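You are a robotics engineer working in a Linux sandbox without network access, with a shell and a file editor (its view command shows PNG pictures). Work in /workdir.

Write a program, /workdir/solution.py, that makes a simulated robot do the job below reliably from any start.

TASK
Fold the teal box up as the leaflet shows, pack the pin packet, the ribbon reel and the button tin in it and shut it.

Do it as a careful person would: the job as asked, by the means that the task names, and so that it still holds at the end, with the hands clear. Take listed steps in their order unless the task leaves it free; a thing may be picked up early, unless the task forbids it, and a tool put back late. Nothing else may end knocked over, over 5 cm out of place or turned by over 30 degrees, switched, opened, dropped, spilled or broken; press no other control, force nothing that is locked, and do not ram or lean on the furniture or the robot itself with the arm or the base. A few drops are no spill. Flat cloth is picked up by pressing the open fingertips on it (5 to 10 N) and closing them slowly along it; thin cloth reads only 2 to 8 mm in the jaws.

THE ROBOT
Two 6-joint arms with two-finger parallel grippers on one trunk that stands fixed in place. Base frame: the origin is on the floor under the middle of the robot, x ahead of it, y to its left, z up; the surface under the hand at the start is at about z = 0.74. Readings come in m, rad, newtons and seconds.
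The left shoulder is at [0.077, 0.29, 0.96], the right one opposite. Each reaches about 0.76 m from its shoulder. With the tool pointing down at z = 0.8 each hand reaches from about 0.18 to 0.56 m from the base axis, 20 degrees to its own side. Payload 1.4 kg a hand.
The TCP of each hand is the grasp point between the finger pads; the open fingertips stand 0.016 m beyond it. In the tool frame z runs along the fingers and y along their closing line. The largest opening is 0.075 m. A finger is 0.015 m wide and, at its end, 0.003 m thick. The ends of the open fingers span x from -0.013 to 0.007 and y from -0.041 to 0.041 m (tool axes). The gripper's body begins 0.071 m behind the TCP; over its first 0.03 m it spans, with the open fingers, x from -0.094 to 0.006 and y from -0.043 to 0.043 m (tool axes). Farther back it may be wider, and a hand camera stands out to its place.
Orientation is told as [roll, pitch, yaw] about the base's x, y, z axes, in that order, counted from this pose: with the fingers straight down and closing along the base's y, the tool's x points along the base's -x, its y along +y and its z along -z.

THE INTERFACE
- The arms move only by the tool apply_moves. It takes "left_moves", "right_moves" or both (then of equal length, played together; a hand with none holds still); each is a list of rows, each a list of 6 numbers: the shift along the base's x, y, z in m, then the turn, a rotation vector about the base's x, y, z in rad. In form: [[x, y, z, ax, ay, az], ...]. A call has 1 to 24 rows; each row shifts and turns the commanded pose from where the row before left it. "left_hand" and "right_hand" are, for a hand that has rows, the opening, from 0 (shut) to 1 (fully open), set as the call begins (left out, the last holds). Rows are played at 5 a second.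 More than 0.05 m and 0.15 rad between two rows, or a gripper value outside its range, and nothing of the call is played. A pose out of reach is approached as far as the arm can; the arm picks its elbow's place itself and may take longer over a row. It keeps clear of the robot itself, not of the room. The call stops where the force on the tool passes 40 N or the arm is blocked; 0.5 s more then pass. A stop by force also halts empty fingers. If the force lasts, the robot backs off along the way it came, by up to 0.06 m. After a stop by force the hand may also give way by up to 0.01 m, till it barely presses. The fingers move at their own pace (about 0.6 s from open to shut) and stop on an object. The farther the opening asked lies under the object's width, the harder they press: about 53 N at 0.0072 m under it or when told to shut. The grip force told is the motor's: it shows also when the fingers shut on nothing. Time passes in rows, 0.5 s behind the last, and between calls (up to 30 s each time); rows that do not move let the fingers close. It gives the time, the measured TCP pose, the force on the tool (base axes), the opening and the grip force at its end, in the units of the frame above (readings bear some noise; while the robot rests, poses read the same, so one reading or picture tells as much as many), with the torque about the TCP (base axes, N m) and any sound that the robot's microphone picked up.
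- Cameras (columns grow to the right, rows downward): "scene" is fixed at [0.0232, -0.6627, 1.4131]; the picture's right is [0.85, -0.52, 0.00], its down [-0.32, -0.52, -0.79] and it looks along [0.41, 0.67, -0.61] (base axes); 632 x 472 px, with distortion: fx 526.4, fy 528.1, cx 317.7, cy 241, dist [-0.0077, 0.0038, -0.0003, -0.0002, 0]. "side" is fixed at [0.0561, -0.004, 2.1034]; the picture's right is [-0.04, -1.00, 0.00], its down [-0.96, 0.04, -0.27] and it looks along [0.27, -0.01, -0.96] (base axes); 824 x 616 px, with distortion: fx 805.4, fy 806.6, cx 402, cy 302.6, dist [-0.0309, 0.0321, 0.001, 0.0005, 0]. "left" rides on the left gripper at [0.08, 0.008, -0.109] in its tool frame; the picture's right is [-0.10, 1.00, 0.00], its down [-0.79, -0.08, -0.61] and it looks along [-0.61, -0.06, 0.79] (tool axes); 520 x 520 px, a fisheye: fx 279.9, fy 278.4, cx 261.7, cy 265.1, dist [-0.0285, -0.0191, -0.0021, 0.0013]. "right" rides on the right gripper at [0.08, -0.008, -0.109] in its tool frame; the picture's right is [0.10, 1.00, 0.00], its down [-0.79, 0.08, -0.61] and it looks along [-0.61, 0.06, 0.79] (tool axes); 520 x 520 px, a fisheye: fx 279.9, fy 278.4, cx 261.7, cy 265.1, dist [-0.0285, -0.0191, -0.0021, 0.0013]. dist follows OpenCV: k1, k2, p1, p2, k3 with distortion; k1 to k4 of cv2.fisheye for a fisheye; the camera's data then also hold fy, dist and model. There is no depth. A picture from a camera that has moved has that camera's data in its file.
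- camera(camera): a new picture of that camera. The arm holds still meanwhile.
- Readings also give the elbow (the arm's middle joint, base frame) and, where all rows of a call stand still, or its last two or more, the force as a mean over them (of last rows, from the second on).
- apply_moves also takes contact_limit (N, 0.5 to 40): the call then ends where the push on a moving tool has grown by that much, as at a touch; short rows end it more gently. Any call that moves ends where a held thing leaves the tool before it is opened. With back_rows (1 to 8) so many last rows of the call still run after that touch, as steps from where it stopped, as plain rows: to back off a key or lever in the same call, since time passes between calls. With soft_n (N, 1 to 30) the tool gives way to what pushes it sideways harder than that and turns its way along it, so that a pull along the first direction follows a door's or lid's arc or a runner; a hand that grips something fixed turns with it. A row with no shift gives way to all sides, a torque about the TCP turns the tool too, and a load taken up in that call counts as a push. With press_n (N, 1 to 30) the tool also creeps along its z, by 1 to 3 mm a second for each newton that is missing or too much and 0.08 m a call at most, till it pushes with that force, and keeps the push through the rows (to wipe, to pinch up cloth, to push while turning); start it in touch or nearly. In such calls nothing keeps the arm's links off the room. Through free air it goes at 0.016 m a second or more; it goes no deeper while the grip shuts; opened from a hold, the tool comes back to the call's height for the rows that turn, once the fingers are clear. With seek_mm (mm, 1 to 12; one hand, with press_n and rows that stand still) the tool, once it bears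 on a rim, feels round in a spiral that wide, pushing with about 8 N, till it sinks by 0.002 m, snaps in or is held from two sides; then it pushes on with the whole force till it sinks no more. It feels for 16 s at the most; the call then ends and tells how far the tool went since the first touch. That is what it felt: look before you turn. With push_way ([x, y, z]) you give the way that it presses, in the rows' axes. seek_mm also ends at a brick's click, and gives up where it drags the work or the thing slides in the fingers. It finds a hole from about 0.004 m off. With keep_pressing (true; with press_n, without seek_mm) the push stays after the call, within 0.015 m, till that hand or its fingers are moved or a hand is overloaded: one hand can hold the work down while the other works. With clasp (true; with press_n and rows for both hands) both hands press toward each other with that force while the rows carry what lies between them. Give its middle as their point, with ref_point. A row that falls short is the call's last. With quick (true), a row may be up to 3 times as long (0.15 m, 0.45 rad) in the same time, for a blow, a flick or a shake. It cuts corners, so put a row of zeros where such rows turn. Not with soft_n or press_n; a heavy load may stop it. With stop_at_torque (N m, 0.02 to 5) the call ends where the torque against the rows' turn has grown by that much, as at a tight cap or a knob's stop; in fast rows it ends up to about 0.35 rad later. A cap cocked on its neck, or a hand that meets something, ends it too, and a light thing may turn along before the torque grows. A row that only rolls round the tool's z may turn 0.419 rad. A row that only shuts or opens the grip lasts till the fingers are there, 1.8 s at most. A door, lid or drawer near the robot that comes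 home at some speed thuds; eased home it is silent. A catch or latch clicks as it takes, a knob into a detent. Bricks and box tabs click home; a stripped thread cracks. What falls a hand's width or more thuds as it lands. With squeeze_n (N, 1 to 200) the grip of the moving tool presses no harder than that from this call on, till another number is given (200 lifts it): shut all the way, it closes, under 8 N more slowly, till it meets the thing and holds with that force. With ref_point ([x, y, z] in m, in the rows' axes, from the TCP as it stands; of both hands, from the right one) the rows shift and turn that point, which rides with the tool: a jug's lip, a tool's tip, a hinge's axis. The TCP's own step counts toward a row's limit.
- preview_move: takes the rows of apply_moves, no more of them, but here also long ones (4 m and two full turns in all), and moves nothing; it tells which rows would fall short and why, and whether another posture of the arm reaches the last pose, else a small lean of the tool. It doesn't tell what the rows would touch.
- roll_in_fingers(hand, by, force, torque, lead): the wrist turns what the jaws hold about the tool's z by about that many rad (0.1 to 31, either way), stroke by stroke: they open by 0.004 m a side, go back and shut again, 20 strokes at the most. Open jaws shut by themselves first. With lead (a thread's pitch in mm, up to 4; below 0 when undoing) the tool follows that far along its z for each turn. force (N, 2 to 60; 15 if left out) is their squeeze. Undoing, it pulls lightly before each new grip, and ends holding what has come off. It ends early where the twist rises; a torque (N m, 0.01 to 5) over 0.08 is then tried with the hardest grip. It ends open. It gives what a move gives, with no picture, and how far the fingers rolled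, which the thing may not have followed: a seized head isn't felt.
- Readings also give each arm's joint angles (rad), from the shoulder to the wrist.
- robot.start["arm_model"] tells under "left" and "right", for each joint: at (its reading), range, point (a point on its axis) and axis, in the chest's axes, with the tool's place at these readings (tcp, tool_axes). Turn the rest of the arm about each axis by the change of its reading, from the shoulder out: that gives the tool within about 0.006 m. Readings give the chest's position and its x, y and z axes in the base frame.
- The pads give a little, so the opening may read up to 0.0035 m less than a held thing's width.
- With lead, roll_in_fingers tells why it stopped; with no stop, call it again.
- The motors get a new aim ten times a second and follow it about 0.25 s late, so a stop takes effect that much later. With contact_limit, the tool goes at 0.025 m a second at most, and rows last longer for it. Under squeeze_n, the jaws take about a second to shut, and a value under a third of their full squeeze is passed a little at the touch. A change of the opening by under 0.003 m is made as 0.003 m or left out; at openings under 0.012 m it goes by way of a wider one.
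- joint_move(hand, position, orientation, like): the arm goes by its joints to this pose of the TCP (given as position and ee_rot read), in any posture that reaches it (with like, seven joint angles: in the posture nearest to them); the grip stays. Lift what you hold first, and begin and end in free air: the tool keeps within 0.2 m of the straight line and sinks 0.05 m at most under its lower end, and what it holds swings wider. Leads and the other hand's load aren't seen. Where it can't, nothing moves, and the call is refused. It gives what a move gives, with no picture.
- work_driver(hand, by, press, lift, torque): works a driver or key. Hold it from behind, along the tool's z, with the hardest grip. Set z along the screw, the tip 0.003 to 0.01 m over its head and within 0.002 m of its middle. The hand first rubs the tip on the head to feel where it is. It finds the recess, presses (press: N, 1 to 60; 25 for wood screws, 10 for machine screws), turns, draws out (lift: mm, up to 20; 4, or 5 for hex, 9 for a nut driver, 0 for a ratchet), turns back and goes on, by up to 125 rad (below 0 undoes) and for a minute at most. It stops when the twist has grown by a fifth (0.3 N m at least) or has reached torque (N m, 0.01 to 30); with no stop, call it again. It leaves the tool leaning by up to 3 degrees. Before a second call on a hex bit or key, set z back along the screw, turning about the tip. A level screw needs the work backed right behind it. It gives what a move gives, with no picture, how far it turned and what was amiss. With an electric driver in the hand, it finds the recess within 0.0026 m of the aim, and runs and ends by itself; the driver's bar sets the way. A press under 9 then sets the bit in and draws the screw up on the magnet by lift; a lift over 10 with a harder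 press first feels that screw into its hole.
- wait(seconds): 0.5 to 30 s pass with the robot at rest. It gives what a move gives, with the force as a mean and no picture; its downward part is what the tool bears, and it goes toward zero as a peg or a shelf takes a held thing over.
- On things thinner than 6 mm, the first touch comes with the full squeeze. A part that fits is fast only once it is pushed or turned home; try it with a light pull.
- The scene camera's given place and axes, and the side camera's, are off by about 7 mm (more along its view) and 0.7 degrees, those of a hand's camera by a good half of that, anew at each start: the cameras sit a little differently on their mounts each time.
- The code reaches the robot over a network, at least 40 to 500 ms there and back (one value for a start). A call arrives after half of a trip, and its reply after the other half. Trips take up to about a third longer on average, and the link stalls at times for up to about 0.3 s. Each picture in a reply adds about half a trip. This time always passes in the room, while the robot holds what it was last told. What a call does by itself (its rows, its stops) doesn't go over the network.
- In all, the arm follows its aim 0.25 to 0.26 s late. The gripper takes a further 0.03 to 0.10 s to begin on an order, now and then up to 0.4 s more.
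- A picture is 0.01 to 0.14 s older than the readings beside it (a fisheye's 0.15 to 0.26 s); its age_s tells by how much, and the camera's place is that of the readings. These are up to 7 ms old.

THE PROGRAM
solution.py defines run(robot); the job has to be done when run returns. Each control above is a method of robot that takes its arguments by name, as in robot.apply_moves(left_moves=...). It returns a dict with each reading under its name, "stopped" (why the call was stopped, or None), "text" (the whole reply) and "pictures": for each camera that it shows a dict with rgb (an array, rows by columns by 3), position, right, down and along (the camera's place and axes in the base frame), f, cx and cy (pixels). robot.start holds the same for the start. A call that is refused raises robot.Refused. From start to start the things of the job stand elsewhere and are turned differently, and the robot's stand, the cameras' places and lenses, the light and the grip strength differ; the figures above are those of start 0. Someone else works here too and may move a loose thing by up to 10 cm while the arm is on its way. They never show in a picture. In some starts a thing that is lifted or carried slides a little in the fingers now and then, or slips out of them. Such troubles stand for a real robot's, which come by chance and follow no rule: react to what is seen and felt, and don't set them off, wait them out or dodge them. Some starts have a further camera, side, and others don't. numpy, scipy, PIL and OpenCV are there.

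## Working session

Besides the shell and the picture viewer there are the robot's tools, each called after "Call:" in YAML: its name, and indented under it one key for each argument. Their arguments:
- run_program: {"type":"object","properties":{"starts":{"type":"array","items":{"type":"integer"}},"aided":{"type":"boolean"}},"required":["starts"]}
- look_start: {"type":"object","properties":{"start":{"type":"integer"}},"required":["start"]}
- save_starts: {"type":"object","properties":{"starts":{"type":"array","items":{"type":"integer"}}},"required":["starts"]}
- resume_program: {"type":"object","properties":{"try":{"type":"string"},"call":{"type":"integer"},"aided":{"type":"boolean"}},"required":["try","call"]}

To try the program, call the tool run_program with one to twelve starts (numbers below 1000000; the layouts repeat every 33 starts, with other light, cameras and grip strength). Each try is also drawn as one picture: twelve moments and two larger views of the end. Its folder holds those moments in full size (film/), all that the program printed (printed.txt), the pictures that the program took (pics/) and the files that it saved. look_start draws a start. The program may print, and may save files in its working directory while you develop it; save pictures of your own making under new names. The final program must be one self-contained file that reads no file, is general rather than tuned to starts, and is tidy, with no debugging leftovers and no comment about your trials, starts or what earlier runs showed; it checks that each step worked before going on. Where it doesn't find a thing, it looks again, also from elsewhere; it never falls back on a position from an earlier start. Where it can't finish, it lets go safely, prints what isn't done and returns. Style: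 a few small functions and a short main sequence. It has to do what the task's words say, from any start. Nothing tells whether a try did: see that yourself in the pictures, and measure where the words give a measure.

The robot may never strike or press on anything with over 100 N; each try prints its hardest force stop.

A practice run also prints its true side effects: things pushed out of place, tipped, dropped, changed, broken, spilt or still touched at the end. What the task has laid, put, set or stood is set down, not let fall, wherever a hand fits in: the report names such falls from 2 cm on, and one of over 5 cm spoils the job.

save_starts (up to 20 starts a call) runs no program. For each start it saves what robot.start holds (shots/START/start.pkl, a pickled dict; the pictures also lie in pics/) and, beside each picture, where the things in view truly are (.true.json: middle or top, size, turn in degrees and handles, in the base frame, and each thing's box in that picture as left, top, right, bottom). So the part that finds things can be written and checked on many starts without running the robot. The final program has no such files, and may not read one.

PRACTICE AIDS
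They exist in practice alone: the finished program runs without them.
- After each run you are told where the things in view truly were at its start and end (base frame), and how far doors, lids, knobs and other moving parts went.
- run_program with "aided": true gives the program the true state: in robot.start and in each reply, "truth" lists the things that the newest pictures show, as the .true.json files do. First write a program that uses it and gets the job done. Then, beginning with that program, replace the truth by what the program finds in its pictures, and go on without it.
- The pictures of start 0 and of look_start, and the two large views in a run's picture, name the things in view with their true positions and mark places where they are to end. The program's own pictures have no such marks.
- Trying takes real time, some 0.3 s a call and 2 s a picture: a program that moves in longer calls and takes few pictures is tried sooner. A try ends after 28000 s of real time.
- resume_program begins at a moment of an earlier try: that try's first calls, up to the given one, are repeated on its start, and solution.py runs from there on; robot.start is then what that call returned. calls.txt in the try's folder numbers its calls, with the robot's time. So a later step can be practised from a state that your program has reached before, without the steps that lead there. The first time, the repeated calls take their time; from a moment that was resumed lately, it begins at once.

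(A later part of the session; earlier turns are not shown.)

```bash
cd /workdir && cat src/c_cam.py src/d_box.py
```

```text
# ---------------------------------------------------------------- cameras

class View:
    """A picture with its lens and the pose of its camera (x right, y down, z along the view)."""

    def __init__(self, picture):
        self.lens, self.rgb = picture, np.asarray(picture["rgb"])
        axes = np.array([picture["right"], picture["down"], picture["along"]], float).T
        self.pose = pose(1000 * np.array(picture["position"]), turn(turn_of(axes)))
        self.colour = cv2.GaussianBlur(self.rgb.astype(np.float32), (0, 0), 0.6)
        red, green, blue = np.moveaxis(self.colour, -1, 0)
        self.teal = (green + blue - 2 * red) / (red + green + blue + 30)

    def project(self, points, camera=None):
        lens, k = self.lens, self.lens["dist"]
        x, y, z = np.moveaxis(carry(inverse(self.pose if camera is None else camera), points), -1, 0)
        if lens["model"] == "fisheye":
            radius = np.maximum(np.hypot(x, y), 1e-9)
            angle = np.arctan2(radius, z)
            scale = angle * np.polyval([k[3], k[2], k[1], k[0], 1], np.minimum(angle ** 2, 2.5)) / radius
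            u, v = x * scale, y * scale
        else:
            a, b = x / np.maximum(z, 1), y / np.maximum(z, 1)
            r2 = a * a + b * b
            scale = np.polyval([k[4], k[1], k[0], 1], np.minimum(r2, 1))
            u = a * scale + 2 * k[2] * a * b + k[3] * (r2 + 2 * a * a)
            v = b * scale + 2 * k[3] * a * b + k[2] * (r2 + 2 * b * b)
        return np.stack([lens["f"] * u + lens["cx"], lens["fy"] * v + lens["cy"]], -1)

    def across(self, points, tangents, camera=None):
        """Pixels of points on an edge, and the edge's normals in the picture."""
        pixels = self.project(points, camera)
        along = unit(self.project(points + 0.5 * tangents, camera) - pixels)
        return pixels, np.c_[along[:, 1], -along[:, 0]]

    def sample(self, image, pixels):
        if image.ndim == 3:
            return np.stack([self.sample(image[..., k], pixels) for k in range(3)], -1)
        return map_coordinates(image, [pixels[..., 1], pixels[..., 0]], order=1)


def peaks(strength, offsets):
    """Place and height of the highest peak in each row."""
    best, rows = np.clip(strength.argmax(1), 1, strength.shape[1] - 2), np.arange(len(strength))
    a, b, c = (strength[rows, best + k] for k in (-1, 0, 1))
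    shift = np.clip(0.5 * (a - c) / np.minimum(a - 2 * b + c, -1e-3), -1, 1)
    return offsets[best] + shift * (offsets[1] - offsets[0]), b


def finger_edges():
    """Points and tangents of the open fingers' outline as the hand's camera sees it, in the tool frame."""
    lines = [[(6, 40.3, 15), (6, 44.7, -10)], [(6, 46.4, -15), (6, 60.8, -50)], [(6, 37.9, 15.5), (6, 39.5, 15.5)],
             [(-6.5, 37.5, 14), (-18.7, 37.5, 0)], [(-18.7, 37.5, 0), (-34.8, 37.5, -25)]]
    points, tangents = [], []
    for a, b in np.concatenate([lines, np.array(lines) * [1, -1, 1]]):
        count = 3 + int(np.linalg.norm(b - a) / 2.5)
        points += list(np.linspace(a, b, count))
        tangents += [unit(b - a)] * count
    return np.array(points), np.array(tangents)


def find_mount(view, name):
    """The pose of a hand's camera in its tool frame, from the open fingers in its picture."""
    s = 1 if name == "right" else -1
    axes = np.array([[0.0975 * s, 0.9952, 0], [-0.787, 0.0771 * s, -0.6121], [-0.6092, 0.0596 * s, 0.7908]]).T
    built, shift = pose([80, -8 * s, -109], turn(turn_of(axes))), np.zeros(6)
    points, tangents = finger_edges()
    for reach in (14, 10, 7, 5, 3, 2, 2):
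        pixels, normals = view.across(points, tangents, nudged(built, shift))
        offsets = np.arange(-reach - 0.5, reach + 0.6, 0.5)
        colours = view.sample(view.colour, pixels[:, None] + normals[:, None] * offsets[:, None])
        change = colours[:, 2:] - colours[:, :-2]
        offset, height = peaks(np.linalg.norm(change - 0.7 * change.mean(-1, keepdims=True), axis=-1), offsets[1:-1])
        found, normals = pixels + normals * offset[:, None], normals * (height > 4)[:, None]
        fit = least_squares(lambda x: np.r_[((view.project(points, nudged(built, x)) - found) * normals).sum(1),
                                            x[:3] / 4, x[3:] / 0.005],
                            shift, loss="soft_l1", f_scale=0.5, x_scale=[1, 1, 1, 0.01, 0.01, 0.01])
        shift = fit.x
    return nudged(built, shift), np.mean(np.minimum(np.abs(fit.fun[:-6]), 2) + (height <= 4))


# ---------------------------------------------------------------- the box

# The box's frame: the origin is under the middle of its bottom, y runs toward the lid, z up.
CARD = 2.7


def both_ways(half):
    return half + [(-x, y) for x, y in reversed(half)]


def blank_panels():
    """For each panel of the flat blank: its parent, a point of its crease, the way away from it, its outline."""
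    panels = {
        "bottom": (None, (0, 0), (0, 1), both_ways([(81.5, -76.6), (81.5, 76.6)])),
        "front": ("bottom", (0, -76.6), (0, -1), both_ways([(82.6, -119.7), (82.6, -76.6)])),
        "rim": ("front", (0, -119.7), (0, -1), both_ways([(78.6, -126.4), (78.8, -119.7)])),
        "inner": ("rim", (0, -126.4), (0, -1), both_ways([(27, -166.3), (29, -169), (61, -169), (63, -166.3),
                                                          (75.7, -166.3), (78.6, -126.4)])),
        "back": ("bottom", (0, 76.6), (0, 1), both_ways([(81.5, 76.6), (81.5, 119.7)])),
        "lid": ("back", (0, 119.7), (0, 1), both_ways([(77.1, 119.7), (77.1, 262.7)])),
        "flap": ("lid", (0, 262.7), (0, 1), both_ways([(72.7, 262.7), (60.5, 298.5)])),
    }
    for side, s in (("left", -1), ("right", 1)):
        for name, parent, (x, y), (dx, dy), outline in [
            ("side", "bottom", (81.5, 0), (1, 0), [(81.5, -73.2), (124.6, -73.2), (124.6, 73.2), (81.5, 73.2)]),
            ("front ear", side + " side", (103.5, -73.2), (0, -1),
             [(84.7, -73.2), (84.7, -127.3), (112, -127.3), (122.6, -107), (122.6, -73.2)]),
            ("back ear", side + " side", (103.5, 73.2), (0, 1),
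             [(84.7, 73.2), (122.6, 73.2), (122.6, 104), (112.5, 124.5), (84.7, 124.5)]),
            ("wing", "lid", (77.1, 191.2), (1, 0),
             [(77.1, 126), (86.5, 130), (97, 140), (104, 150), (112, 166.5), (112, 244), (77.1, 257.5)]),
        ]:
            panels[f"{side} {name}"] = (parent, (s * x, y), (s * dx, dy), [(s * u, v) for u, v in outline[::s]])
    return panels


PANELS = blank_panels()
HINGES = list(PANELS)[1:]


def crease(name):
    """A panel's own frame in the flat blank: x along its crease, y away from it, z to its inner face."""
    _, point, away, _ = PANELS[name]
    away = np.r_[away, 0.0]
    return pose(np.r_[point, CARD / 2], np.c_[np.cross(away, Z), away, Z])


CREASES = {name: crease(name) for name in PANELS}
OUTLINES = {name: carry(inverse(CREASES[name]), np.c_[panel[3], [CARD / 2] * len(panel[3])])[:, :2]
            for name, panel in PANELS.items()}


class Box:
    """Where the box is believed to be, and how far each crease is folded."""

    def __init__(self, place, angles=None):
        self.place = np.array(place, float)
        self.angles = dict(angles or dict.fromkeys(HINGES, 0.0))

    def frame(self):
        return pose([self.place[0], self.place[1], TABLE], spin(Z, self.place[2]))

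    def bent(self, angles):
        return Box(self.place, {**self.angles, **angles})

    def panels(self):
        frames = {"bottom": self.frame() @ CREASES["bottom"]}
        for name in HINGES:
            parent = PANELS[name][0]
            frames[name] = (frames[parent] @ inverse(CREASES[parent]) @ CREASES[name]
                            @ pose(rotation=spin(X, self.angles[name])))
        return frames

    def hinge(self, name):
        """The frame that a panel has when its own crease is flat."""
        return self.bent({name: 0.0}).panels()[name]


def inside(outline, points, margin=0.0):
    """Which points lie in the hull of an outline, widened by margin."""
    hull = cv2.convexHull(outline.astype(np.float32))[:, 0].astype(float)
    along = unit(np.roll(hull, -1, 0) - hull)
    out = np.c_[along[:, 1], -along[:, 0]]
    return (points @ out.T - (hull * out).sum(1)).max(-1) < margin


def first_hit(frames, eye, points):
    """How far along the ray from eye to each point (1 is at the point) the box is first met."""
    nearest = np.full(len(points), np.inf)
    for name, frame in frames.items():
        start, ends = carry(inverse(frame), eye), carry(inverse(frame), points)
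        for face in (-CARD / 2, CARD / 2):
            share = (face - start[2]) / (ends[:, 2] - start[2] + 1e-9)
            hit = (share > 0) & inside(OUTLINES[name], start[:2] + share[:, None] * (ends - start)[:, :2])
            nearest = np.where(hit, np.minimum(nearest, share), nearest)
    return nearest


def rim_points(name, spacing=4.0):
    """Points round a panel's outline with the outward normals there, in its own frame."""
    outline, points, normals = OUTLINES[name], [], []
    for a, b in zip(outline, np.roll(outline, -1, 0)):
        length = np.linalg.norm(b - a)
        if length > 6:
            along, count = (b - a) / length, int(length / spacing)
            points += [a + along * (1.5 + (length - 3) * (k + 0.5) / count) for k in range(count)]
            normals += [(along[1], -along[0])] * count
    return np.pad(points, ((0, 0), (0, 1))), np.pad(normals, ((0, 0), (0, 1)))


RIMS = {name: rim_points(name) for name in PANELS}


def box_edges(box, view, camera):
    """The box's visible edges: panel, place in it, pixel, outward normal, and whether no card lies behind."""
    frames, eye, parts = box.panels(), camera[:3, 3], []
    for index, (name, frame) in enumerate(frames.items()):
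        points, out = RIMS[name]
        seen_from = carry(inverse(frame), eye)
        facing = np.where(((seen_from - points) * out).sum(1) > 0, -1, 1)
        local = points + np.outer(facing * np.sign(seen_from[2]) * CARD / 2, Z)
        world, along = carry(frame, local), np.cross(Z, out) @ frame[:3, :3].T
        aside = unit(np.cross(along, world - eye))
        aside *= np.sign((aside * (world - carry(frame, points - out))).sum(1))[:, None]
        parts.append((np.full(len(points), index), local, world, along, aside))
    panel, local, world, along, aside = (np.concatenate(column) for column in zip(*parts))
    distance = np.linalg.norm(world - eye, axis=1)
    beyond = world + aside * (2.5 * distance / view.lens["f"])[:, None]
    behind = np.minimum(first_hit(frames, eye, beyond), first_hit(frames, eye, (world + beyond) / 2))
    pixels, normals = view.across(world, along, camera)
    normals *= np.sign(((view.project(beyond, camera) - pixels) * normals).sum(1))[:, None]
    keep = ((behind - 1) * distance > 6) & ((first_hit(frames, eye, world - 0.3 * aside) - 1) * distance > -6)
    keep &= (pixels > 3).all(1) & (pixels < np.array(view.rgb.shape[1::-1]) - 4).all(1)
    return panel[keep], local[keep], pixels[keep], normals[keep], np.isinf(behind[keep])


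def match_outline(box, view, camera, reach):
    """Pair points of the box's outline with the nearest edge between card and table in the picture."""
    panel, local, pixels, normals, clear = box_edges(box, view, camera)
    panel, local, pixels, normals = panel[clear], local[clear], pixels[clear], normals[clear]
    offsets = np.arange(-reach - 3, reach + 3.1, 0.5)
    line = pixels[:, None] + normals[:, None] * offsets[:, None]
    teal, red = view.sample(view.teal, line), view.sample(view.colour[..., 0], line)
    rise = red[:, 7:-5] - red[:, 5:-7]
    border = (teal[:, :-12] > 0.12) & (teal[:, 12:] < -0.08)
    offset, height = peaks(rise * border, offsets[6:-6])
    good = height > 3
    return panel[good], local[good], (pixels + normals * offset[:, None])[good], normals[good]


def fit_box(box, view, camera_at, camera_spread, place_spread, hinge_spread, reaches=(20, 12, 7, 4, 3, 2)):
    """Fit the camera's error, the box's place and some of its hinges to a picture; spreads are the priors."""
    spread = np.r_[camera_spread, place_spread, list(hinge_spread.values())]
    count = len(camera_spread)

    def state(x):
        x = x * spread
        angles = {name: box.angles[name] + change for name, change in zip(hinge_spread, x[count + 3:])}
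        return Box(box.place + x[count:count + 3], {**box.angles, **angles}), camera_at(x[:count])

    def misses(x):
        trial, camera = state(x)
        frames = np.array(list(trial.panels().values()))[panel]
        world = np.einsum("kij,kj->ki", frames[:, :3, :3], local) + frames[:, :3, 3]
        return ((view.project(world, camera) - found) * normals).sum(1)

    x, miss = np.zeros(len(spread)), np.zeros(0)
    for reach in reaches:
        trial, camera = state(x)
        panel, local, found, normals = match_outline(trial, view, camera, reach)
        miss = misses(x)
        slope = np.array([(misses(x + 1e-3 * e) - miss) / 1e-3 for e in np.eye(len(x))]).T
        step = np.zeros(len(x))
        for scale in reach * np.array([0.6, 0.4, 0.3, 0.2, 0.15, 0.15]):
            weight = 1 / (1 + ((miss + slope @ step) / scale) ** 2) ** 2 / max(0.8, scale) ** 2
            normal = slope.T @ (weight[:, None] * slope) + np.eye(len(x))
            step = -np.linalg.solve(normal, slope.T @ (weight * miss) + x)
        x = x + step
        miss = miss + slope @ step
    doubt = np.sqrt(np.diag(np.linalg.inv(normal))) * spread
    return state(x)[0], x[:count] * spread[:count], int((np.abs(miss) < 0.7).sum()), doubt
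```

```bash
cd /workdir && cat dev/lib.py dev/ops.py
```

```text
import glob,os
exec(compile(''.join(open(f).read() for f in sorted(glob.glob('/workdir/src/[a-x]_*.py'))),'lib','exec'))
import json,pickle
np.set_printoptions(precision=1,suppress=True,linewidth=220)
POSE={s:np.array([1000*p[0],1000*p[1],np.degrees(p[2])]) for s,p in pickle.load(open('/workdir/dev/pose.pkl','rb')).items()}
def load(f):
    c=json.load(open(f.replace('.png','.json')));c['rgb']=cv2.imread(f)[...,::-1];return c
def start(s): return pickle.load(open(f'/workdir/shots/{s}/start.pkl','rb'))
def overlay(box,view,camera,k=2):
    im=cv2.resize(view.rgb[...,::-1],None,fx=k,fy=k,interpolation=cv2.INTER_CUBIC)
    _,_,px,n,cl=box_edges(box,view,camera)
    for p,c in zip(px,cl): cv2.circle(im,tuple(int(round((v+.5)*k-.5)) for v in p),1,(0,0,255) if c else (0,255,255),-1)
    return im
NAMES={'inner wall':'inner','wall top':'rim','front wall':'front','back wall':'back','left lid wing':'left wing','right lid wing':'right wing','lid flap':'flap'}
def truth(reply):
    T=reply.get('truth') or []
    T=T['things'] if isinstance(T,dict) else T
    a={};pl=None;oth={}
    for t in T:
        n=t['name']
        if n=='teal box': pl=np.array([1000*t['centre'][0],1000*t['centre'][1],t['yaw'],1000*t['centre'][2],t['tilt']])
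        elif 'now' in t: n=n[9:];a[NAMES.get(n,n)]=t['now'];oth[NAMES.get(n,n)]=t
        else: oth[n]=t
    return pl,a,oth
SH={'front':'F','rim':'Rim','inner':'In','back':'B','lid':'Lid','flap':'Fl','left side':'LS','right side':'RS','left front ear':'LF','right front ear':'RF','left back ear':'LB','right back ear':'RB','left wing':'LW','right wing':'RW'}
def fmt(a): return ' '.join(f'{SH[n]}{a[n]:.0f}' for n in HINGES if n in a and abs(a[n])>1.5)
def tell(rig,tag,h=None,F=None):
    pl,a,_=truth(rig.reply);s=f'{tag}: t{rig.reply["t"]:.0f} {pl} {fmt(a)}'
    if h:
        arm=rig.arms[h];F=np.eye(4) if F is None else F
        s+=f' | tip {carry(inverse(F)@arm.where(),[0,0,16])} f {F[:3,:3].T@arm.force} gap {arm.gap:.1f}'
    print(s)
def hand(F,point,z,y,at=(0,0,16)):
    z=unit(z);y=unit(np.asarray(y,float)-z*(z@y));R=np.c_[np.cross(y,z),y,z]
    return F@pose(np.asarray(point,float)-R@at,R)
def calib(rig,h,box,hinges={}):
    arm=rig.arms[h];v=View(rig.picture(h));q=arm.joints+arm.error
    b,x,n,d=fit_box(box,v,lambda x:arm.forward(q+x)@arm.mount,[0.04]*6 if not arm.error.any() else [0.008]*6,[0.01]*3,hinges)
    w=arm.where();arm.error=arm.error+x;print('calib',h,n,1000*arm.error,carry(arm.where(),[0,0,16])-carry(w,[0,0,16]))
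    return b
def save(rig,name='state.pkl',**k):
    pickle.dump((rig.arms,k),open(name,'wb'))
def tbox(rig,box,guess={},place=None):
    pl,a,_=truth(rig.reply);return Box(pl[:3] if pl is not None else box.place if place is None else place,{**box.angles,**guess,**a})
RIGS=[]
def look(rig,h): rig.picture(h)
def best(arm,f):
    "flip with the easier wrist"
    c=[]
    for sg in (1,-1):
        q,m=arm.solve(f(sg),np.r_[arm.joints[:3],0,0,0] if 0 else arm.joints);c.append((m>1,abs(q[5]),sg))
    return min(c)[2]
def pinch(P,p,psi,sg):
    a=np.array([np.sin(np.radians(psi)),np.cos(np.radians(psi)),0])
    return hand(P,[p[0],p[1],0],-a,Z*sg)
import re
class Spy:
    "numbers the calls, prints odd replies"
    def __init__(s,robot,n=0): s.r=robot;s.n=n;s.start=robot.start;s.Refused=robot.Refused;s.seen=set()
    def __getattr__(s,k):
        f=getattr(s.r,k)
        def g(**a):
            out=f(**a);s.n+=1;s.last=out
            for l in out['text'].split('\n'):
                if not re.match(r'(t|left_[\w ]+|right_[\w ]+|chest \w+|truth|taken): ',l) and k!='camera':
                    key=re.sub(r'[-\d.]+','',l)
                    if 'joints allow' in l: continue
                    if key not in s.seen or 'short' in l or 'measured' in l: print(f'[{s.n}]',l[:330])
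                    s.seen.add(key)
            return out
        return g
def mark(rig,tag,**k):
    n=rig.robot.n;d={a:b for a,b in rig.__dict__.items() if a not in('robot','reply')}
    pickle.dump((d,k,n),open(f'{tag}.pkl','wb'));print(f'mark {tag}: call {n}')
def again(robot,run,tag):
    d,k,n=pickle.load(open(sorted(glob.glob(f'/workdir/runs/{run:03d}_*/{tag}.pkl'))[0],'rb'))
    rig=Rig.__new__(Rig);rig.__dict__.update(d);rig.robot=Spy(robot,n);RIGS.append(rig);return rig,k

def zof(rig,n):
    t=truth(rig.reply)[2].get(n);return None if t is None else round(1000*t['centre'][2]-741.5,1)
from lib import *
def up(T,d=80): return pose(d*Z)@T
def lean(toward,deg): return unit(np.r_[toward[:2],0])*np.sin(np.radians(deg))+Z*np.cos(np.radians(deg))
def holder(arm,p,deg=35,az=0):
    d=spin(Z,az)@unit((arm.base-p)*[1,1,0]);return hand_at(p,-lean(d,deg),np.cross(Z,d)*-1,at=(2,0,16))
def scoop_stops(E,sg):
    c=(-5,-37.5*sg,16);F=-E[:3,0]
    def sc(x,z,lam,sig=0,gam=0):
        r=spin(Y,lam)@spin(Z,gam*sg)@spin(X,sig*sg)
        return E@hand_at(np.array([x,0,z]),r@-Z,r@-X*sg,at=c)
    P=lambda T,dn,f:pushing(T,dn*Z+f*F,c)
    return sc,[[sc(5.4,5,4.5,0,14),P(sc(5.4,0,4.5,0,14),-2,0)],[P(sc(0,0,4.5,0,14),-2,6),P(sc(-1.6,18,4.5,0,14),.5,5)],
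      [P(sc(-1.6,18,4.5,30,14),.5,5),P(sc(-.6,18,4.5,30,-10),.5,5),P(sc(-.6,18,30,28,-5),.5,4),P(sc(-2.6,17,50,15),.5,3),P(sc(-15.6,14,55),.5,1)]]
def edge_frame(box,n,along):
    H=box.hinge(n);w=OUTLINES[n][:,1].max();p=carry(H,[along,w,0]);p[2]=TABLE
    return pose(p,np.c_[H[:3,1],np.cross(Z,H[:3,1]),Z])
def room(arm,stops): return arm.room(stops)
def grip(box,n,phi,along,d,sg,psi=0):
    P=box.bent({n:phi}).panels()[n];a=np.array([np.sin(np.radians(psi)),np.cos(np.radians(psi)),0])
    return P@hand_at(np.array([along,d,0]),-a,Z*sg)
def scoop(rig,h,box,n,along):
    arm=rig.arms[h];E=edge_frame(box,n,along)
    sg=max((1,-1),key=lambda s:room(arm,sum(scoop_stops(E,s)[1],[])));sc,st=scoop_stops(E,sg);print('sg',sg,room(arm,sum(st,[])))
    rig.swing(h,sc(6,60,4.5,0,14),gap=75);rig.move(h,sc(6,12,4.5,0,14),speed=8,free=True);rig.settle(h);calib(rig,h,box);rig.settle(h,sc(5.4,5,4.5,0,14))
    for s,v in zip(st,(8,5,14)): rig.move(h,*s,speed=v);tell(rig,' scoop',h,E)
    return sg
def walk(E,s,io=8,F=6.,h=18,deg=55):
    "E: frame on the edge, x outward, where the lower finger ends up"
    def tool(at,x,y,z,gam,lam,io):
        r=spin(Y,-io)@spin(Z,gam*s)@spin(X,lam*s)
        return E@hand_at(np.array([x,y*s,z]),r@-Z,r@Y,at=np.array(at)*[1,s,1])
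    A=np.array([6,38.8,16.]);B=np.array([6,-37.5,19.-h]);Bt=np.array([0,-37.5,16.]);inw=-E[:3,0]
    def P(at,x,y,z,gam,lam,io,f,up=0.3): return pushing(tool(at,x,y,z,gam,lam,io),f*inw+up*Z,at*[1,s,1])
    lam=np.degrees(np.arcsin((h-3)/77))
    return dict(hover=lambda z:tool(A,7,74,z,8,-3,io),
      down=[P(A,7,74,0,8,-3,io,0,-2)],push=[P(A,0,74,0,8,-3,io,F,-2)],
      lift=[P(A,-1,74,h,8,lam,io,F)],
      over=[P(A,-1,74,h,0,lam,io,F),P(B,-1,0,h,0,lam,io,F),P(B,-1,0,h,-8,lam,io,F)],
      roll=[P(B,-1,0,h,-8,34,0,F-1)],
      yaw=[P(B,-1,0,h,g,34+g/9,0,F-2) for g in (15,40,65,90)],
      under=[P(Bt,-18,0,10,90,deg,0,1)])
def boot(robot):
    rig=Rig(Spy(robot));RIGS.append(rig)
    for k in HANDS: rig.arms[k].mount=find_mount(View(robot.start['pictures'][k]),k)[0]
    return rig,Box(truth(robot.start)[0][:3])
def hold2(B,p,toward,deg):
    "open fingers, both tips down, leaning toward (box frame)"
    d=unit(toward);return B@hand_at(np.array(p,float),-lean(d,deg),np.cross(d,Z),at=(6,0,16))
def shut(rig,h,gap=0,**o): rig.play({h:[(rig.arms[h].goal(),rig.arms[h].load)]},{h:gap},**o)
def pivot(box,n,beta): return box.panels()[n]@inverse(box.bent({n:beta}).panels()[n])
def back(T,d): return T@pose([0,0,-d])
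PARK={'left':pose([250,200,960],DOWN),'right':pose([250,-400,960],DOWN)}
def easiest(arm,options): return max(options,key=lambda st:room(arm,st))
def carry_box(rig,box,goal,n,along=0,phi=88,mid=None):
    h='right';arm=rig.arms[h];pts=[box.place]+([np.array(mid)] if mid else [])+[np.array(goal,float)]
    way=[Box(p,box.angles) for a,b in zip(pts,pts[1:]) for p in np.linspace(a,b,7)]
    st=easiest(arm,[[grip(b,n,phi,along,20,sg) for b in way] for sg in (1,-1)])
    rig.swing(h,up(st[0],60),gap=40);rig.move(h,st[0],speed=12);shut(rig,h)
    rig.move(h,*[up(T,3) for T in st],st[-1],speed=25,rest=1);shut(rig,h,35);rig.move(h,up(st[-1],70))
def ear_grip(box,n,eps,sg,side=86):
    P=box.bent({PANELS[n][0]:side,n:eps}).panels()[n];s=-np.sign(P[2,0])
    return P@hand_at(np.array([3*s,42,0]),X*s,Z*sg),P[:3,0]
def fold_ear(rig,box,n,top=150,wait=0):
    h='right';arm=rig.arms[h];a=box.angles[n]
    reach=lambda sg:next((e-5 for e in range(int(a),top+5,5) if arm.solve(ear_grip(box,n,e,sg)[0])[1]<0.05),top)
    sg=max((1,-1),key=reach);b=reach(sg);G=lambda e:ear_grip(box,n,e,sg)
    rig.swing(h,up(G(a)[0],60),gap=30);rig.move(h,G(a)[0],speed=12);shut(rig,h);g=arm.gap
    arc=lambda a,b,m:[pushing(G(e)[0],np.zeros(3),torque=m*G(e)[1]) for e in np.linspace(a,b,9)]
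    rig.move(h,*arc(a,b,230),speed=25,rest=2);tell(rig,f'{n} to {b} gap {g:.1f}')
    if wait: rig.robot.wait(seconds=wait)
    rig.move(h,*arc(b,b*0.58,20),speed=25);shut(rig,h,25);rig.move(h,up(arm.goal(),60));tell(rig,' free')
    return tbox(rig,box,{n:b*0.55})
def press_on(rig,box,p,deg,F=12,h='left'):
    L=rig.arms[h];w=carry(box.frame(),[p[0],p[1],3]);d=unit((L.base-w)*[1,1,0]);T=hold2(np.eye(4),w,d,deg)
    rig.swing(h,up(T,70),gap=75);rig.move(h,T,pushing(T,-F*Z,(6,0,16)),speed=12)
def leave(rig,h='left'):
    L=rig.arms[h];rig.move(h,up(back(L.goal(),30),50));rig.swing(h,PARK[h])
def scoop2(rig,box,n,T,mid=0,cal=True,deg=55):
    h='right';arm=rig.arms[h]
    def opt(s): return walk(edge_frame(box,n,mid+37*s),s,deg=deg)
    s=max((1,-1),key=lambda s:room(arm,sum([v for k,v in opt(s).items() if k!='hover'],[])));w=opt(s)
    rig.swing(h,w['hover'](70),gap=75);rig.move(h,w['hover'](12),free=True,speed=12);rig.settle(h)
    if cal: calib(rig,h,box)
    rig.settle(h,w['hover'](5))
    for k,v in ((('down','push'),7),(('lift','over'),6),(('roll','yaw','under'),14)):
        rig.move(h,*sum([w[j] for j in k],[]),speed=v);tell(rig,' '+k[-1])
    rig.move(h,T(s),gap=12,speed=12);shut(rig,h);tell(rig,f'scooped s{s}',h,box.frame())
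    return s
def slim_hold(rig,box,p,deg,F=12,h='left',flip=1):
    L=rig.arms[h];w=carry(box.frame(),[p[0],p[1],3]);d=unit((L.base-w)*[1,1,0]);T=hand_at(w,-lean(d,deg),d*flip)
    rig.swing(h,up(T,80),gap=0);rig.move(h,T,pushing(T,-F*Z),speed=12)

def sweeper(B,y,z,lam,gap,sg,f=(0,0)):
    "tip of the inner finger at y,z of the box; lam leans the wrist to the front"
    r=spin(X,lam);at=np.array([0,(gap/2+1.3)*sg,16.]);T=B@hand_at(np.array([0,y,z]),r@-Z,r@Y*sg,at=at)
    return pushing(T,B[:3,:3]@np.r_[0,f],at)
def polar(c,r,th): return np.array(c)+r*np.array([-np.cos(np.radians(th)),np.sin(np.radians(th))]),np.array([np.sin(np.radians(th)),np.cos(np.radians(th))])
def resync(rig,h,T):
    arm=rig.arms[h];q=arm.solve(T)[0]-arm.error;C=arm.forward(q)
    if not os.environ.get('DRY'): rig.take_in(rig.robot.joint_move(hand=h,position=(C[:3,3]/1000).tolist(),orientation=Rotation.from_matrix(C[:3,:3]@DOWN).as_euler('xyz').tolist()))
    arm.begin_at(q)
def hold_ear(rig,box,e=100,deg=40,F=8,h='left'):
    L=rig.arms[h];n='left back ear'
    def G(e,side):
        P=box.bent({'left side':side,n:e}).panels()[n];p=carry(P,[0,35,0]);p[2]=TABLE+27+35*np.sin(np.radians(90-side))
        d=unit(-P[:3,1]*[1,1,0]);return hand_at(p,-lean(d,deg),np.cross(d,Z))
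    T=G(e,box.angles['left side']);A=pose(G(box.angles[n],box.angles['left side'])[:3,3],T[:3,:3])
    rig.swing(h,up(A,50),gap=75);rig.settle(h);calib(rig,h,box);rig.move(h,up(A,40),A,gap=45,speed=12);shut(rig,h)
    rig.move(h,pushing(G(e,91),-F*Z),speed=8,rest=2)
def roller(B,p,lam,f,x=45,gap=65,roll=28,yaw=-10,s=-1):
    "lower finger's corner at p=(y,z); camera outward; lam leans outward"
    R=spin(X,lam)@spin(Z,yaw*s)@spin(Y,-roll*s)@np.c_[-Y,-X,-Z]
    F=np.r_[0,f];at=np.array([6. if f[0]<0 else -5.,s*(gap/2+1.35),16])
    return pushing(B@pose(np.r_[x,p]-R@at,R),B[:3,:3]@F,at)
def roll_path(B,a):
    c0=(-76.6,1.35);c1=(-76.6,44.5)
    def S(c,r,th,lam,F): p,nv=polar(c,r,th);return roller(B,p-1.35*nv,lam,F*nv if np.isscalar(F) else F)
    return [[S(c0,78,a-22,40,0)]+[S(c0,78,t,40-(t-a)/4,2.5) for t in np.linspace(a,90,4)],
        [S(c1,37,112,25,(6.5,-2)),S(c1,37,125,15,(6,-3))],[S(c1,37,137,8,(5,-4)),S(c1,36,150,0,(3,-5))],[S(c1,36,165,0,(1,-6)),roller(B,(-44,48),0,(0,-7))],
        [roller(B,(-47,36),-4,(-3,-7))],[roller(B,(-52,28),-4,(-7,-6))],[roller(B,(-68.5,24),-4,(-12,-2))],[roller(B,(-68.5,14),-4,(-12,-8))],[roller(B,(-68.5,10),-4,(-12,-14))]]
def clamp_pose(E,sg,d,g,alpha,z=2.7,dn=0,lift=0,psi=0):
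    "E on the edge; the pin's tip d inside the edge; alpha rolls the outer finger up"
    R=spin(X,psi)@spin(Y,-alpha)@np.c_[np.cross(X*sg,-Z),X*sg,-Z];at=np.array([0,-sg*(g/2+1.35),16])
    T=E@pose(np.array([-d,0,z])-R@at,R)
    return pushing(T,-dn*Z,at,torque=-E[:3,1]*lift*g)
def clamp_lift(rig,h,box,n,along=0,top=35,sq=12,dn=12,hook=None):
    arm=rig.arms[h];E=edge_frame(box,n,along);w=OUTLINES[n][:,1].max()
    sg=max((1,-1),key=lambda s:room(arm,[clamp_pose(E,s,71,75,a) for a in (0,top)]+[clamp_pose(E,s,71,75,0,60)]))
    C=lambda *a,**k:clamp_pose(E,sg,*a,**k)
    rig.swing(h,C(71,75,-3,60)[0],gap=75);rig.move(h,C(71,75,-3,15),free=True,speed=12);rig.settle(h);calib(rig,h,box);rig.settle(h,C(71,75,-3,8)[0])
    rig.move(h,C(71,75,-3),C(71,75,-3,dn=dn),speed=8,rest=1);tell(rig,' down',h,E)
    rig.move(h,C(71,70,-3,dn=dn),gap=0,squeeze_n=sq,rest=4);tell(rig,' shut',h,E);print('   grip',rig.reply.get(h+'_grasp_force'))
    g=70
    for a in (6,14,24,top):
        rig.move(h,C(71,g,a,dn=dn,lift=5.5),speed=10,rest=1);g=max(arm.gap,50);tell(rig,f' roll{a}',h,E)
    rig.move(h,C(71,g,top*.55,dn=3),speed=20);rig.move(h,C(71,g,top*.55,5),gap=75,squeeze_n=200);rig.move(h,C(71,75,10,60));tell(rig,' free',h,E)
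def clamp(H,sg,d,g,alpha,z=0,dn=0,outer=0,psi=0):
    "H: hinge frame; the pin's pad d inside the crease, z over the card; outer: N that the outer tip presses down"
    R=spin(Y,psi)@spin(X,alpha)@np.c_[np.cross(Y*sg,-Z),Y*sg,-Z];at=np.array([0,-sg*(g/2+1.35),16])
    T=H@pose(np.array([0,-d-1.35,z+1.35])-R@at,R)
    return pushing(T,-dn*Z,at,torque=-H[:3,0]*outer*g*np.cos(np.radians(alpha)))
def stuck(w,d,s,phi):
    "roll and gap of a hand whose outer pad sticks to the panel's edge s above its tip"
    c,n=np.cos(np.radians(phi)),np.sin(np.radians(phi))
    def at(r): return np.array([d+r*c+1.35*n,r*n-1.35*c-1.35])
    K=at(w);a=np.degrees(np.arctan2(K[1],K[0])-np.arcsin(min(1,s/np.linalg.norm(K))))
    if phi<90+a: return a,np.sqrt(K@K-s*s)
    Q=at(w-s);return np.degrees(np.arctan2(Q[1],Q[0])),np.linalg.norm(Q)
def level(rig,h,H,sg,C):
    arm=rig.arms[h]
    for _ in range(3):
        rig.move(h,C(75,-2,dn=17,outer=8.5),speed=14,rest=1)
        m=inverse(H)@arm.where();c=carry(m,TIP);off=-2.06-np.degrees(np.arcsin(m[2,1]*sg))
        if not os.environ.get('DRY'): arm.error=arm.solve(H@pose(-c[2]*Z)@about(c,spin(X,off))@m)[0]-arm.joints
        print(f'   level dz {-c[2]:.1f} roll {off:.1f} f {arm.force[2]:.0f}')
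        if abs(off)<1.5 and abs(c[2])<3: break
def fold2(rig,h,box,n,along=0,top=33,sq=14,dn=18,end=175,hold=0,sp=22,strokes=5):
    arm=rig.arms[h];w=OUTLINES[n][:,1].max()
    H=box.hinge(n)@pose(along*X)
    sg=max((1,-1),key=lambda s:room(arm,[clamp(H,s,75-w,75,a) for a in (0,top)]+[clamp(H,s,71-w,75,0,60)]))
    margin=8
    for k in range(strokes):
        phi=box.angles[n];H=box.hinge(n)@pose(along*X);edge=w*np.cos(np.radians(phi));d=75-margin-edge;s=max(0,w*np.sin(np.radians(phi))-1)
        C=lambda *a,**k:clamp(H,sg,d,*a,**k);say=lambda t:tell(rig,t,h,H)
        if k==0: rig.swing(h,C(75,-2,60)[0],gap=75);rig.move(h,C(75,-2,30),free=True,speed=12);rig.settle(h);calib(rig,h,box)
        rig.settle(h,C(75,-2,8)[0],within=2);rig.move(h,C(75,-2),speed=10)
        level(rig,h,H,sg,C)
        rig.move(h,C(75-margin,-2,dn=dn,outer=2.5),gap=0,squeeze_n=7,rest=4);g0=arm.gap
        if not os.environ.get('DRY'): H=H@pose((g0-75+margin)*Y*0);dd=g0-edge
        else: dd=d
        way=[(p,)+stuck(w,dd,s,p) for p in np.arange(phi+10,125,12)];way=[x for x in way if x[1]<top and x[0]<100+x[1]]
        rig.move(h,*[C(g,a,dn=dn,outer=-6*np.cos(np.radians(p))) for p,a,g in way],C(way[-1][2]-2,top,dn=dn),speed=sp,gap=0,squeeze_n=sq);say(f' stroke{k} {g0:.0f} {phi:.0f}>{way[-1][0]:.0f}')
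        g=arm.gap;through=way[-1][0]>100 and g<45
        if through:
            r=dd*np.sin(np.radians(top))+1
            way=[stuck(r,dd,0,p) for p in np.linspace(90+top,end,4)[1:]]
            rig.move(h,*[C(g,a,dn=dn+4,outer=13) for a,g in way],speed=12,rest=2);say(' press');g=arm.gap
            if hold: rig.robot.wait(seconds=hold)
        rig.move(h,C(g,top,dn=10),speed=25)
        rig.move(h,C(75,top*.7,dn=8),C(75,0,dn=5),C(75,0,60 if through else 10),gap=75,squeeze_n=200,speed=25);look(rig,h);say(' free')
        box=tbox(rig,box,{n:(phi+19)});margin=4
        if through: break
    return box
def wall_grip(box,n,along,sg,depth=22):
    if n=='front': return box.frame()@hand_at(np.array([along,-73.2,depth]),-Z,Y*sg)
    return grip(box,n,88,along,depth,sg)
def carry_to(rig,box,goal,walls=('front','left side','right side'),middle=110):
    h='right';arm=rig.arms[h];goal=np.array(goal,float)
    off=lambda yaw:np.r_[(spin(Z,yaw)@Y*middle)[:2],0]
    for _ in range(4):
        if np.abs(box.place-goal).max()<12: break
        way=[Box(p-off(p[2]),box.angles) for p in np.linspace(box.place+off(box.place[2]),goal+off(goal[2]),21)]
        def stops(n,al,sg):
            out=[]
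            for b in way:
                T=wall_grip(b,n,al,sg)
                if min(arm.solve(T)[1],arm.solve(up(T,60))[1])<0.08 or np.linalg.norm((T[:3,3]-arm.base)[:2])<230: break
                out.append(T)
            return out
        n,al,sg=max(((n,al,sg) for n in walls for al in (0,-25,25) for sg in (1,-1)),key=lambda o:len(stops(*o)));st=stops(n,al,sg);print('carry',n,al,sg,len(st))
        rig.swing(h,up(st[0],60),gap=45);rig.move(h,st[0],speed=12);shut(rig,h)
        rig.move(h,*[up(T,3) for T in st],st[-1],speed=25,rest=1);shut(rig,h,45);rig.move(h,up(st[-1],60));tell(rig,'carried')
        box=tbox(rig,box,place=way[len(st)-1].place)
        k=round((way[len(st)-1].place[2]-box.place[2])/360);box.place[2]+=360*k
    return box
def rim_hold(B,x,y=-64,z=33,deg=44,F=(0,0,0)):
    return pushing(hold2(B,[x,y,z],-Y,deg),B[:3,:3]@F,(6,0,16))
def wing_grip(box,n,b,sg,lam,r=90):
    P=box.bent({'back':b,'lid':0,n:90}).panels();p=carry(P[n],[0,14,0])+P['lid'][:3,1]*(r-71.5);B=box.frame()[:3,:3]
    return hand_at(p,B@spin(X,lam)@-Z,B@X*sg)
def lid_push(box,b,l,r,lam,sg,F=0,drag=0,x=0):
    P=box.bent({'back':b,'lid':l}).panels()['lid'];B=box.frame()[:3,:3]@spin(Y,22)@spin(X,-lam)
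    return pushing(hand_at(carry(P,[x,r,-2.7]),B@-Z,B@Y*sg),F*P[:3,2]+drag*P[:3,1])
def fold3(rig,h,box,n,along=0,top=31,sq=14,dn=18,end=175,hold=0,sp=22,strokes=6,least=0):
    arm=rig.arms[h];w=OUTLINES[n][:,1].max();DRY=os.environ.get('DRY')
    H=box.hinge(n)@pose(along*X)
    sg=max((1,-1),key=lambda s:room(arm,[clamp(H,s,75-w,75,a) for a in (0,top)]+[clamp(H,s,71-w,75,0,60)]))
    for k in range(strokes):
        phi=box.angles[n];H=box.hinge(n)@pose(along*X);edge=w*np.cos(np.radians(phi));margin=7;d=75-margin-edge;s=max(0,w*np.sin(np.radians(phi))-1)
        C=lambda *a,**k:clamp(H,sg,d,*a,**k);say=lambda t:tell(rig,t,h,H)
        if k==0: rig.swing(h,C(75,-2,60)[0],gap=75);rig.move(h,C(75,-2,30),free=True,speed=12);rig.settle(h);calib(rig,h,box)
        rig.settle(h,C(75,-2,8)[0],within=2);rig.move(h,C(75,-2),speed=10)
        level(rig,h,H,sg,C)
        rig.move(h,C(75,-2,dn=13,outer=3));rig.move(h,C(75-margin,-2,dn=13,outer=3),gap=0,squeeze_n=7,rest=3);g0=68 if DRY else arm.gap;dd=g0-edge
        if phi<15: rig.move(h,C(g0,-2,dn=dn+1,outer=2.5));shut(rig,h,squeeze_n=sq,rest=2);say(f' tight {g0:.1f}')
        way=[(p,)+stuck(w,dd,s,p) for p in np.arange(phi+10,125,12)];way=[x for x in way if x[1]<top and x[0]<100+x[1]]
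        rig.move(h,*[C(g,a,dn=dn,outer=-6*np.cos(np.radians(p))) for p,a,g in way],C(way[-1][2]-2,top,dn=dn),speed=sp,gap=least,squeeze_n=sq,rest=1);say(f' stroke{k} {g0:.0f} {phi:.0f}>{way[-1][0]:.0f}')
        g=arm.gap;through=way[-1][0]>100 and g<dd/np.cos(np.radians(top))-3;a=top
        if through and least: rig.robot.wait(seconds=hold)
        elif through:
            r=dd*np.sin(np.radians(top))+1
            way=[stuck(r,dd,0,p) for p in np.linspace(90+top,end,4)[1:]]
            rig.move(h,*[C(g,a,dn=dn+4,outer=13) for a,g in way],speed=12,rest=2);say(' press');g=arm.gap
            if hold: rig.robot.wait(seconds=hold)
            rig.move(h,C(g,top,dn=14),speed=25)
        rig.move(h,C(g+(75-g)*.3,top*.9,dn=15),C(75,top*.6,dn=15),C(75,5,dn=15),gap=75,squeeze_n=200,speed=25)
        pin=carry(inverse(H)@arm.where(),[0,-sg*38.85,16]);H=H@pose([pin[0],pin[1]+d+1.35,0]);say(f' open {pin}')
        rig.move(h,C(75,5),C(75,0,60 if through else 10),speed=20);look(rig,h);say(' free')
        box=tbox(rig,box,{n:(phi+19)})
        if through: break
    return box

def corner(box,b,l,roll,g,sg,psi=0,r=100,F=2.5,axial=0,off=0):
    "rear finger's tip on the lid at r; roll: front finger lower than the lid's plane"
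    P=box.bent({'back':b,'lid':l}).panels()['lid'];R=spin(X,roll)@spin(Y,-psi);at=np.array([0,-sg*g/2,16])
    T=P@hand_at(np.array([0,r,-1.35-off]),R@Z,R@Y*sg,at=at)
    return pushing(T,F*P[:3,2]-axial*P[:3,1],at)
```

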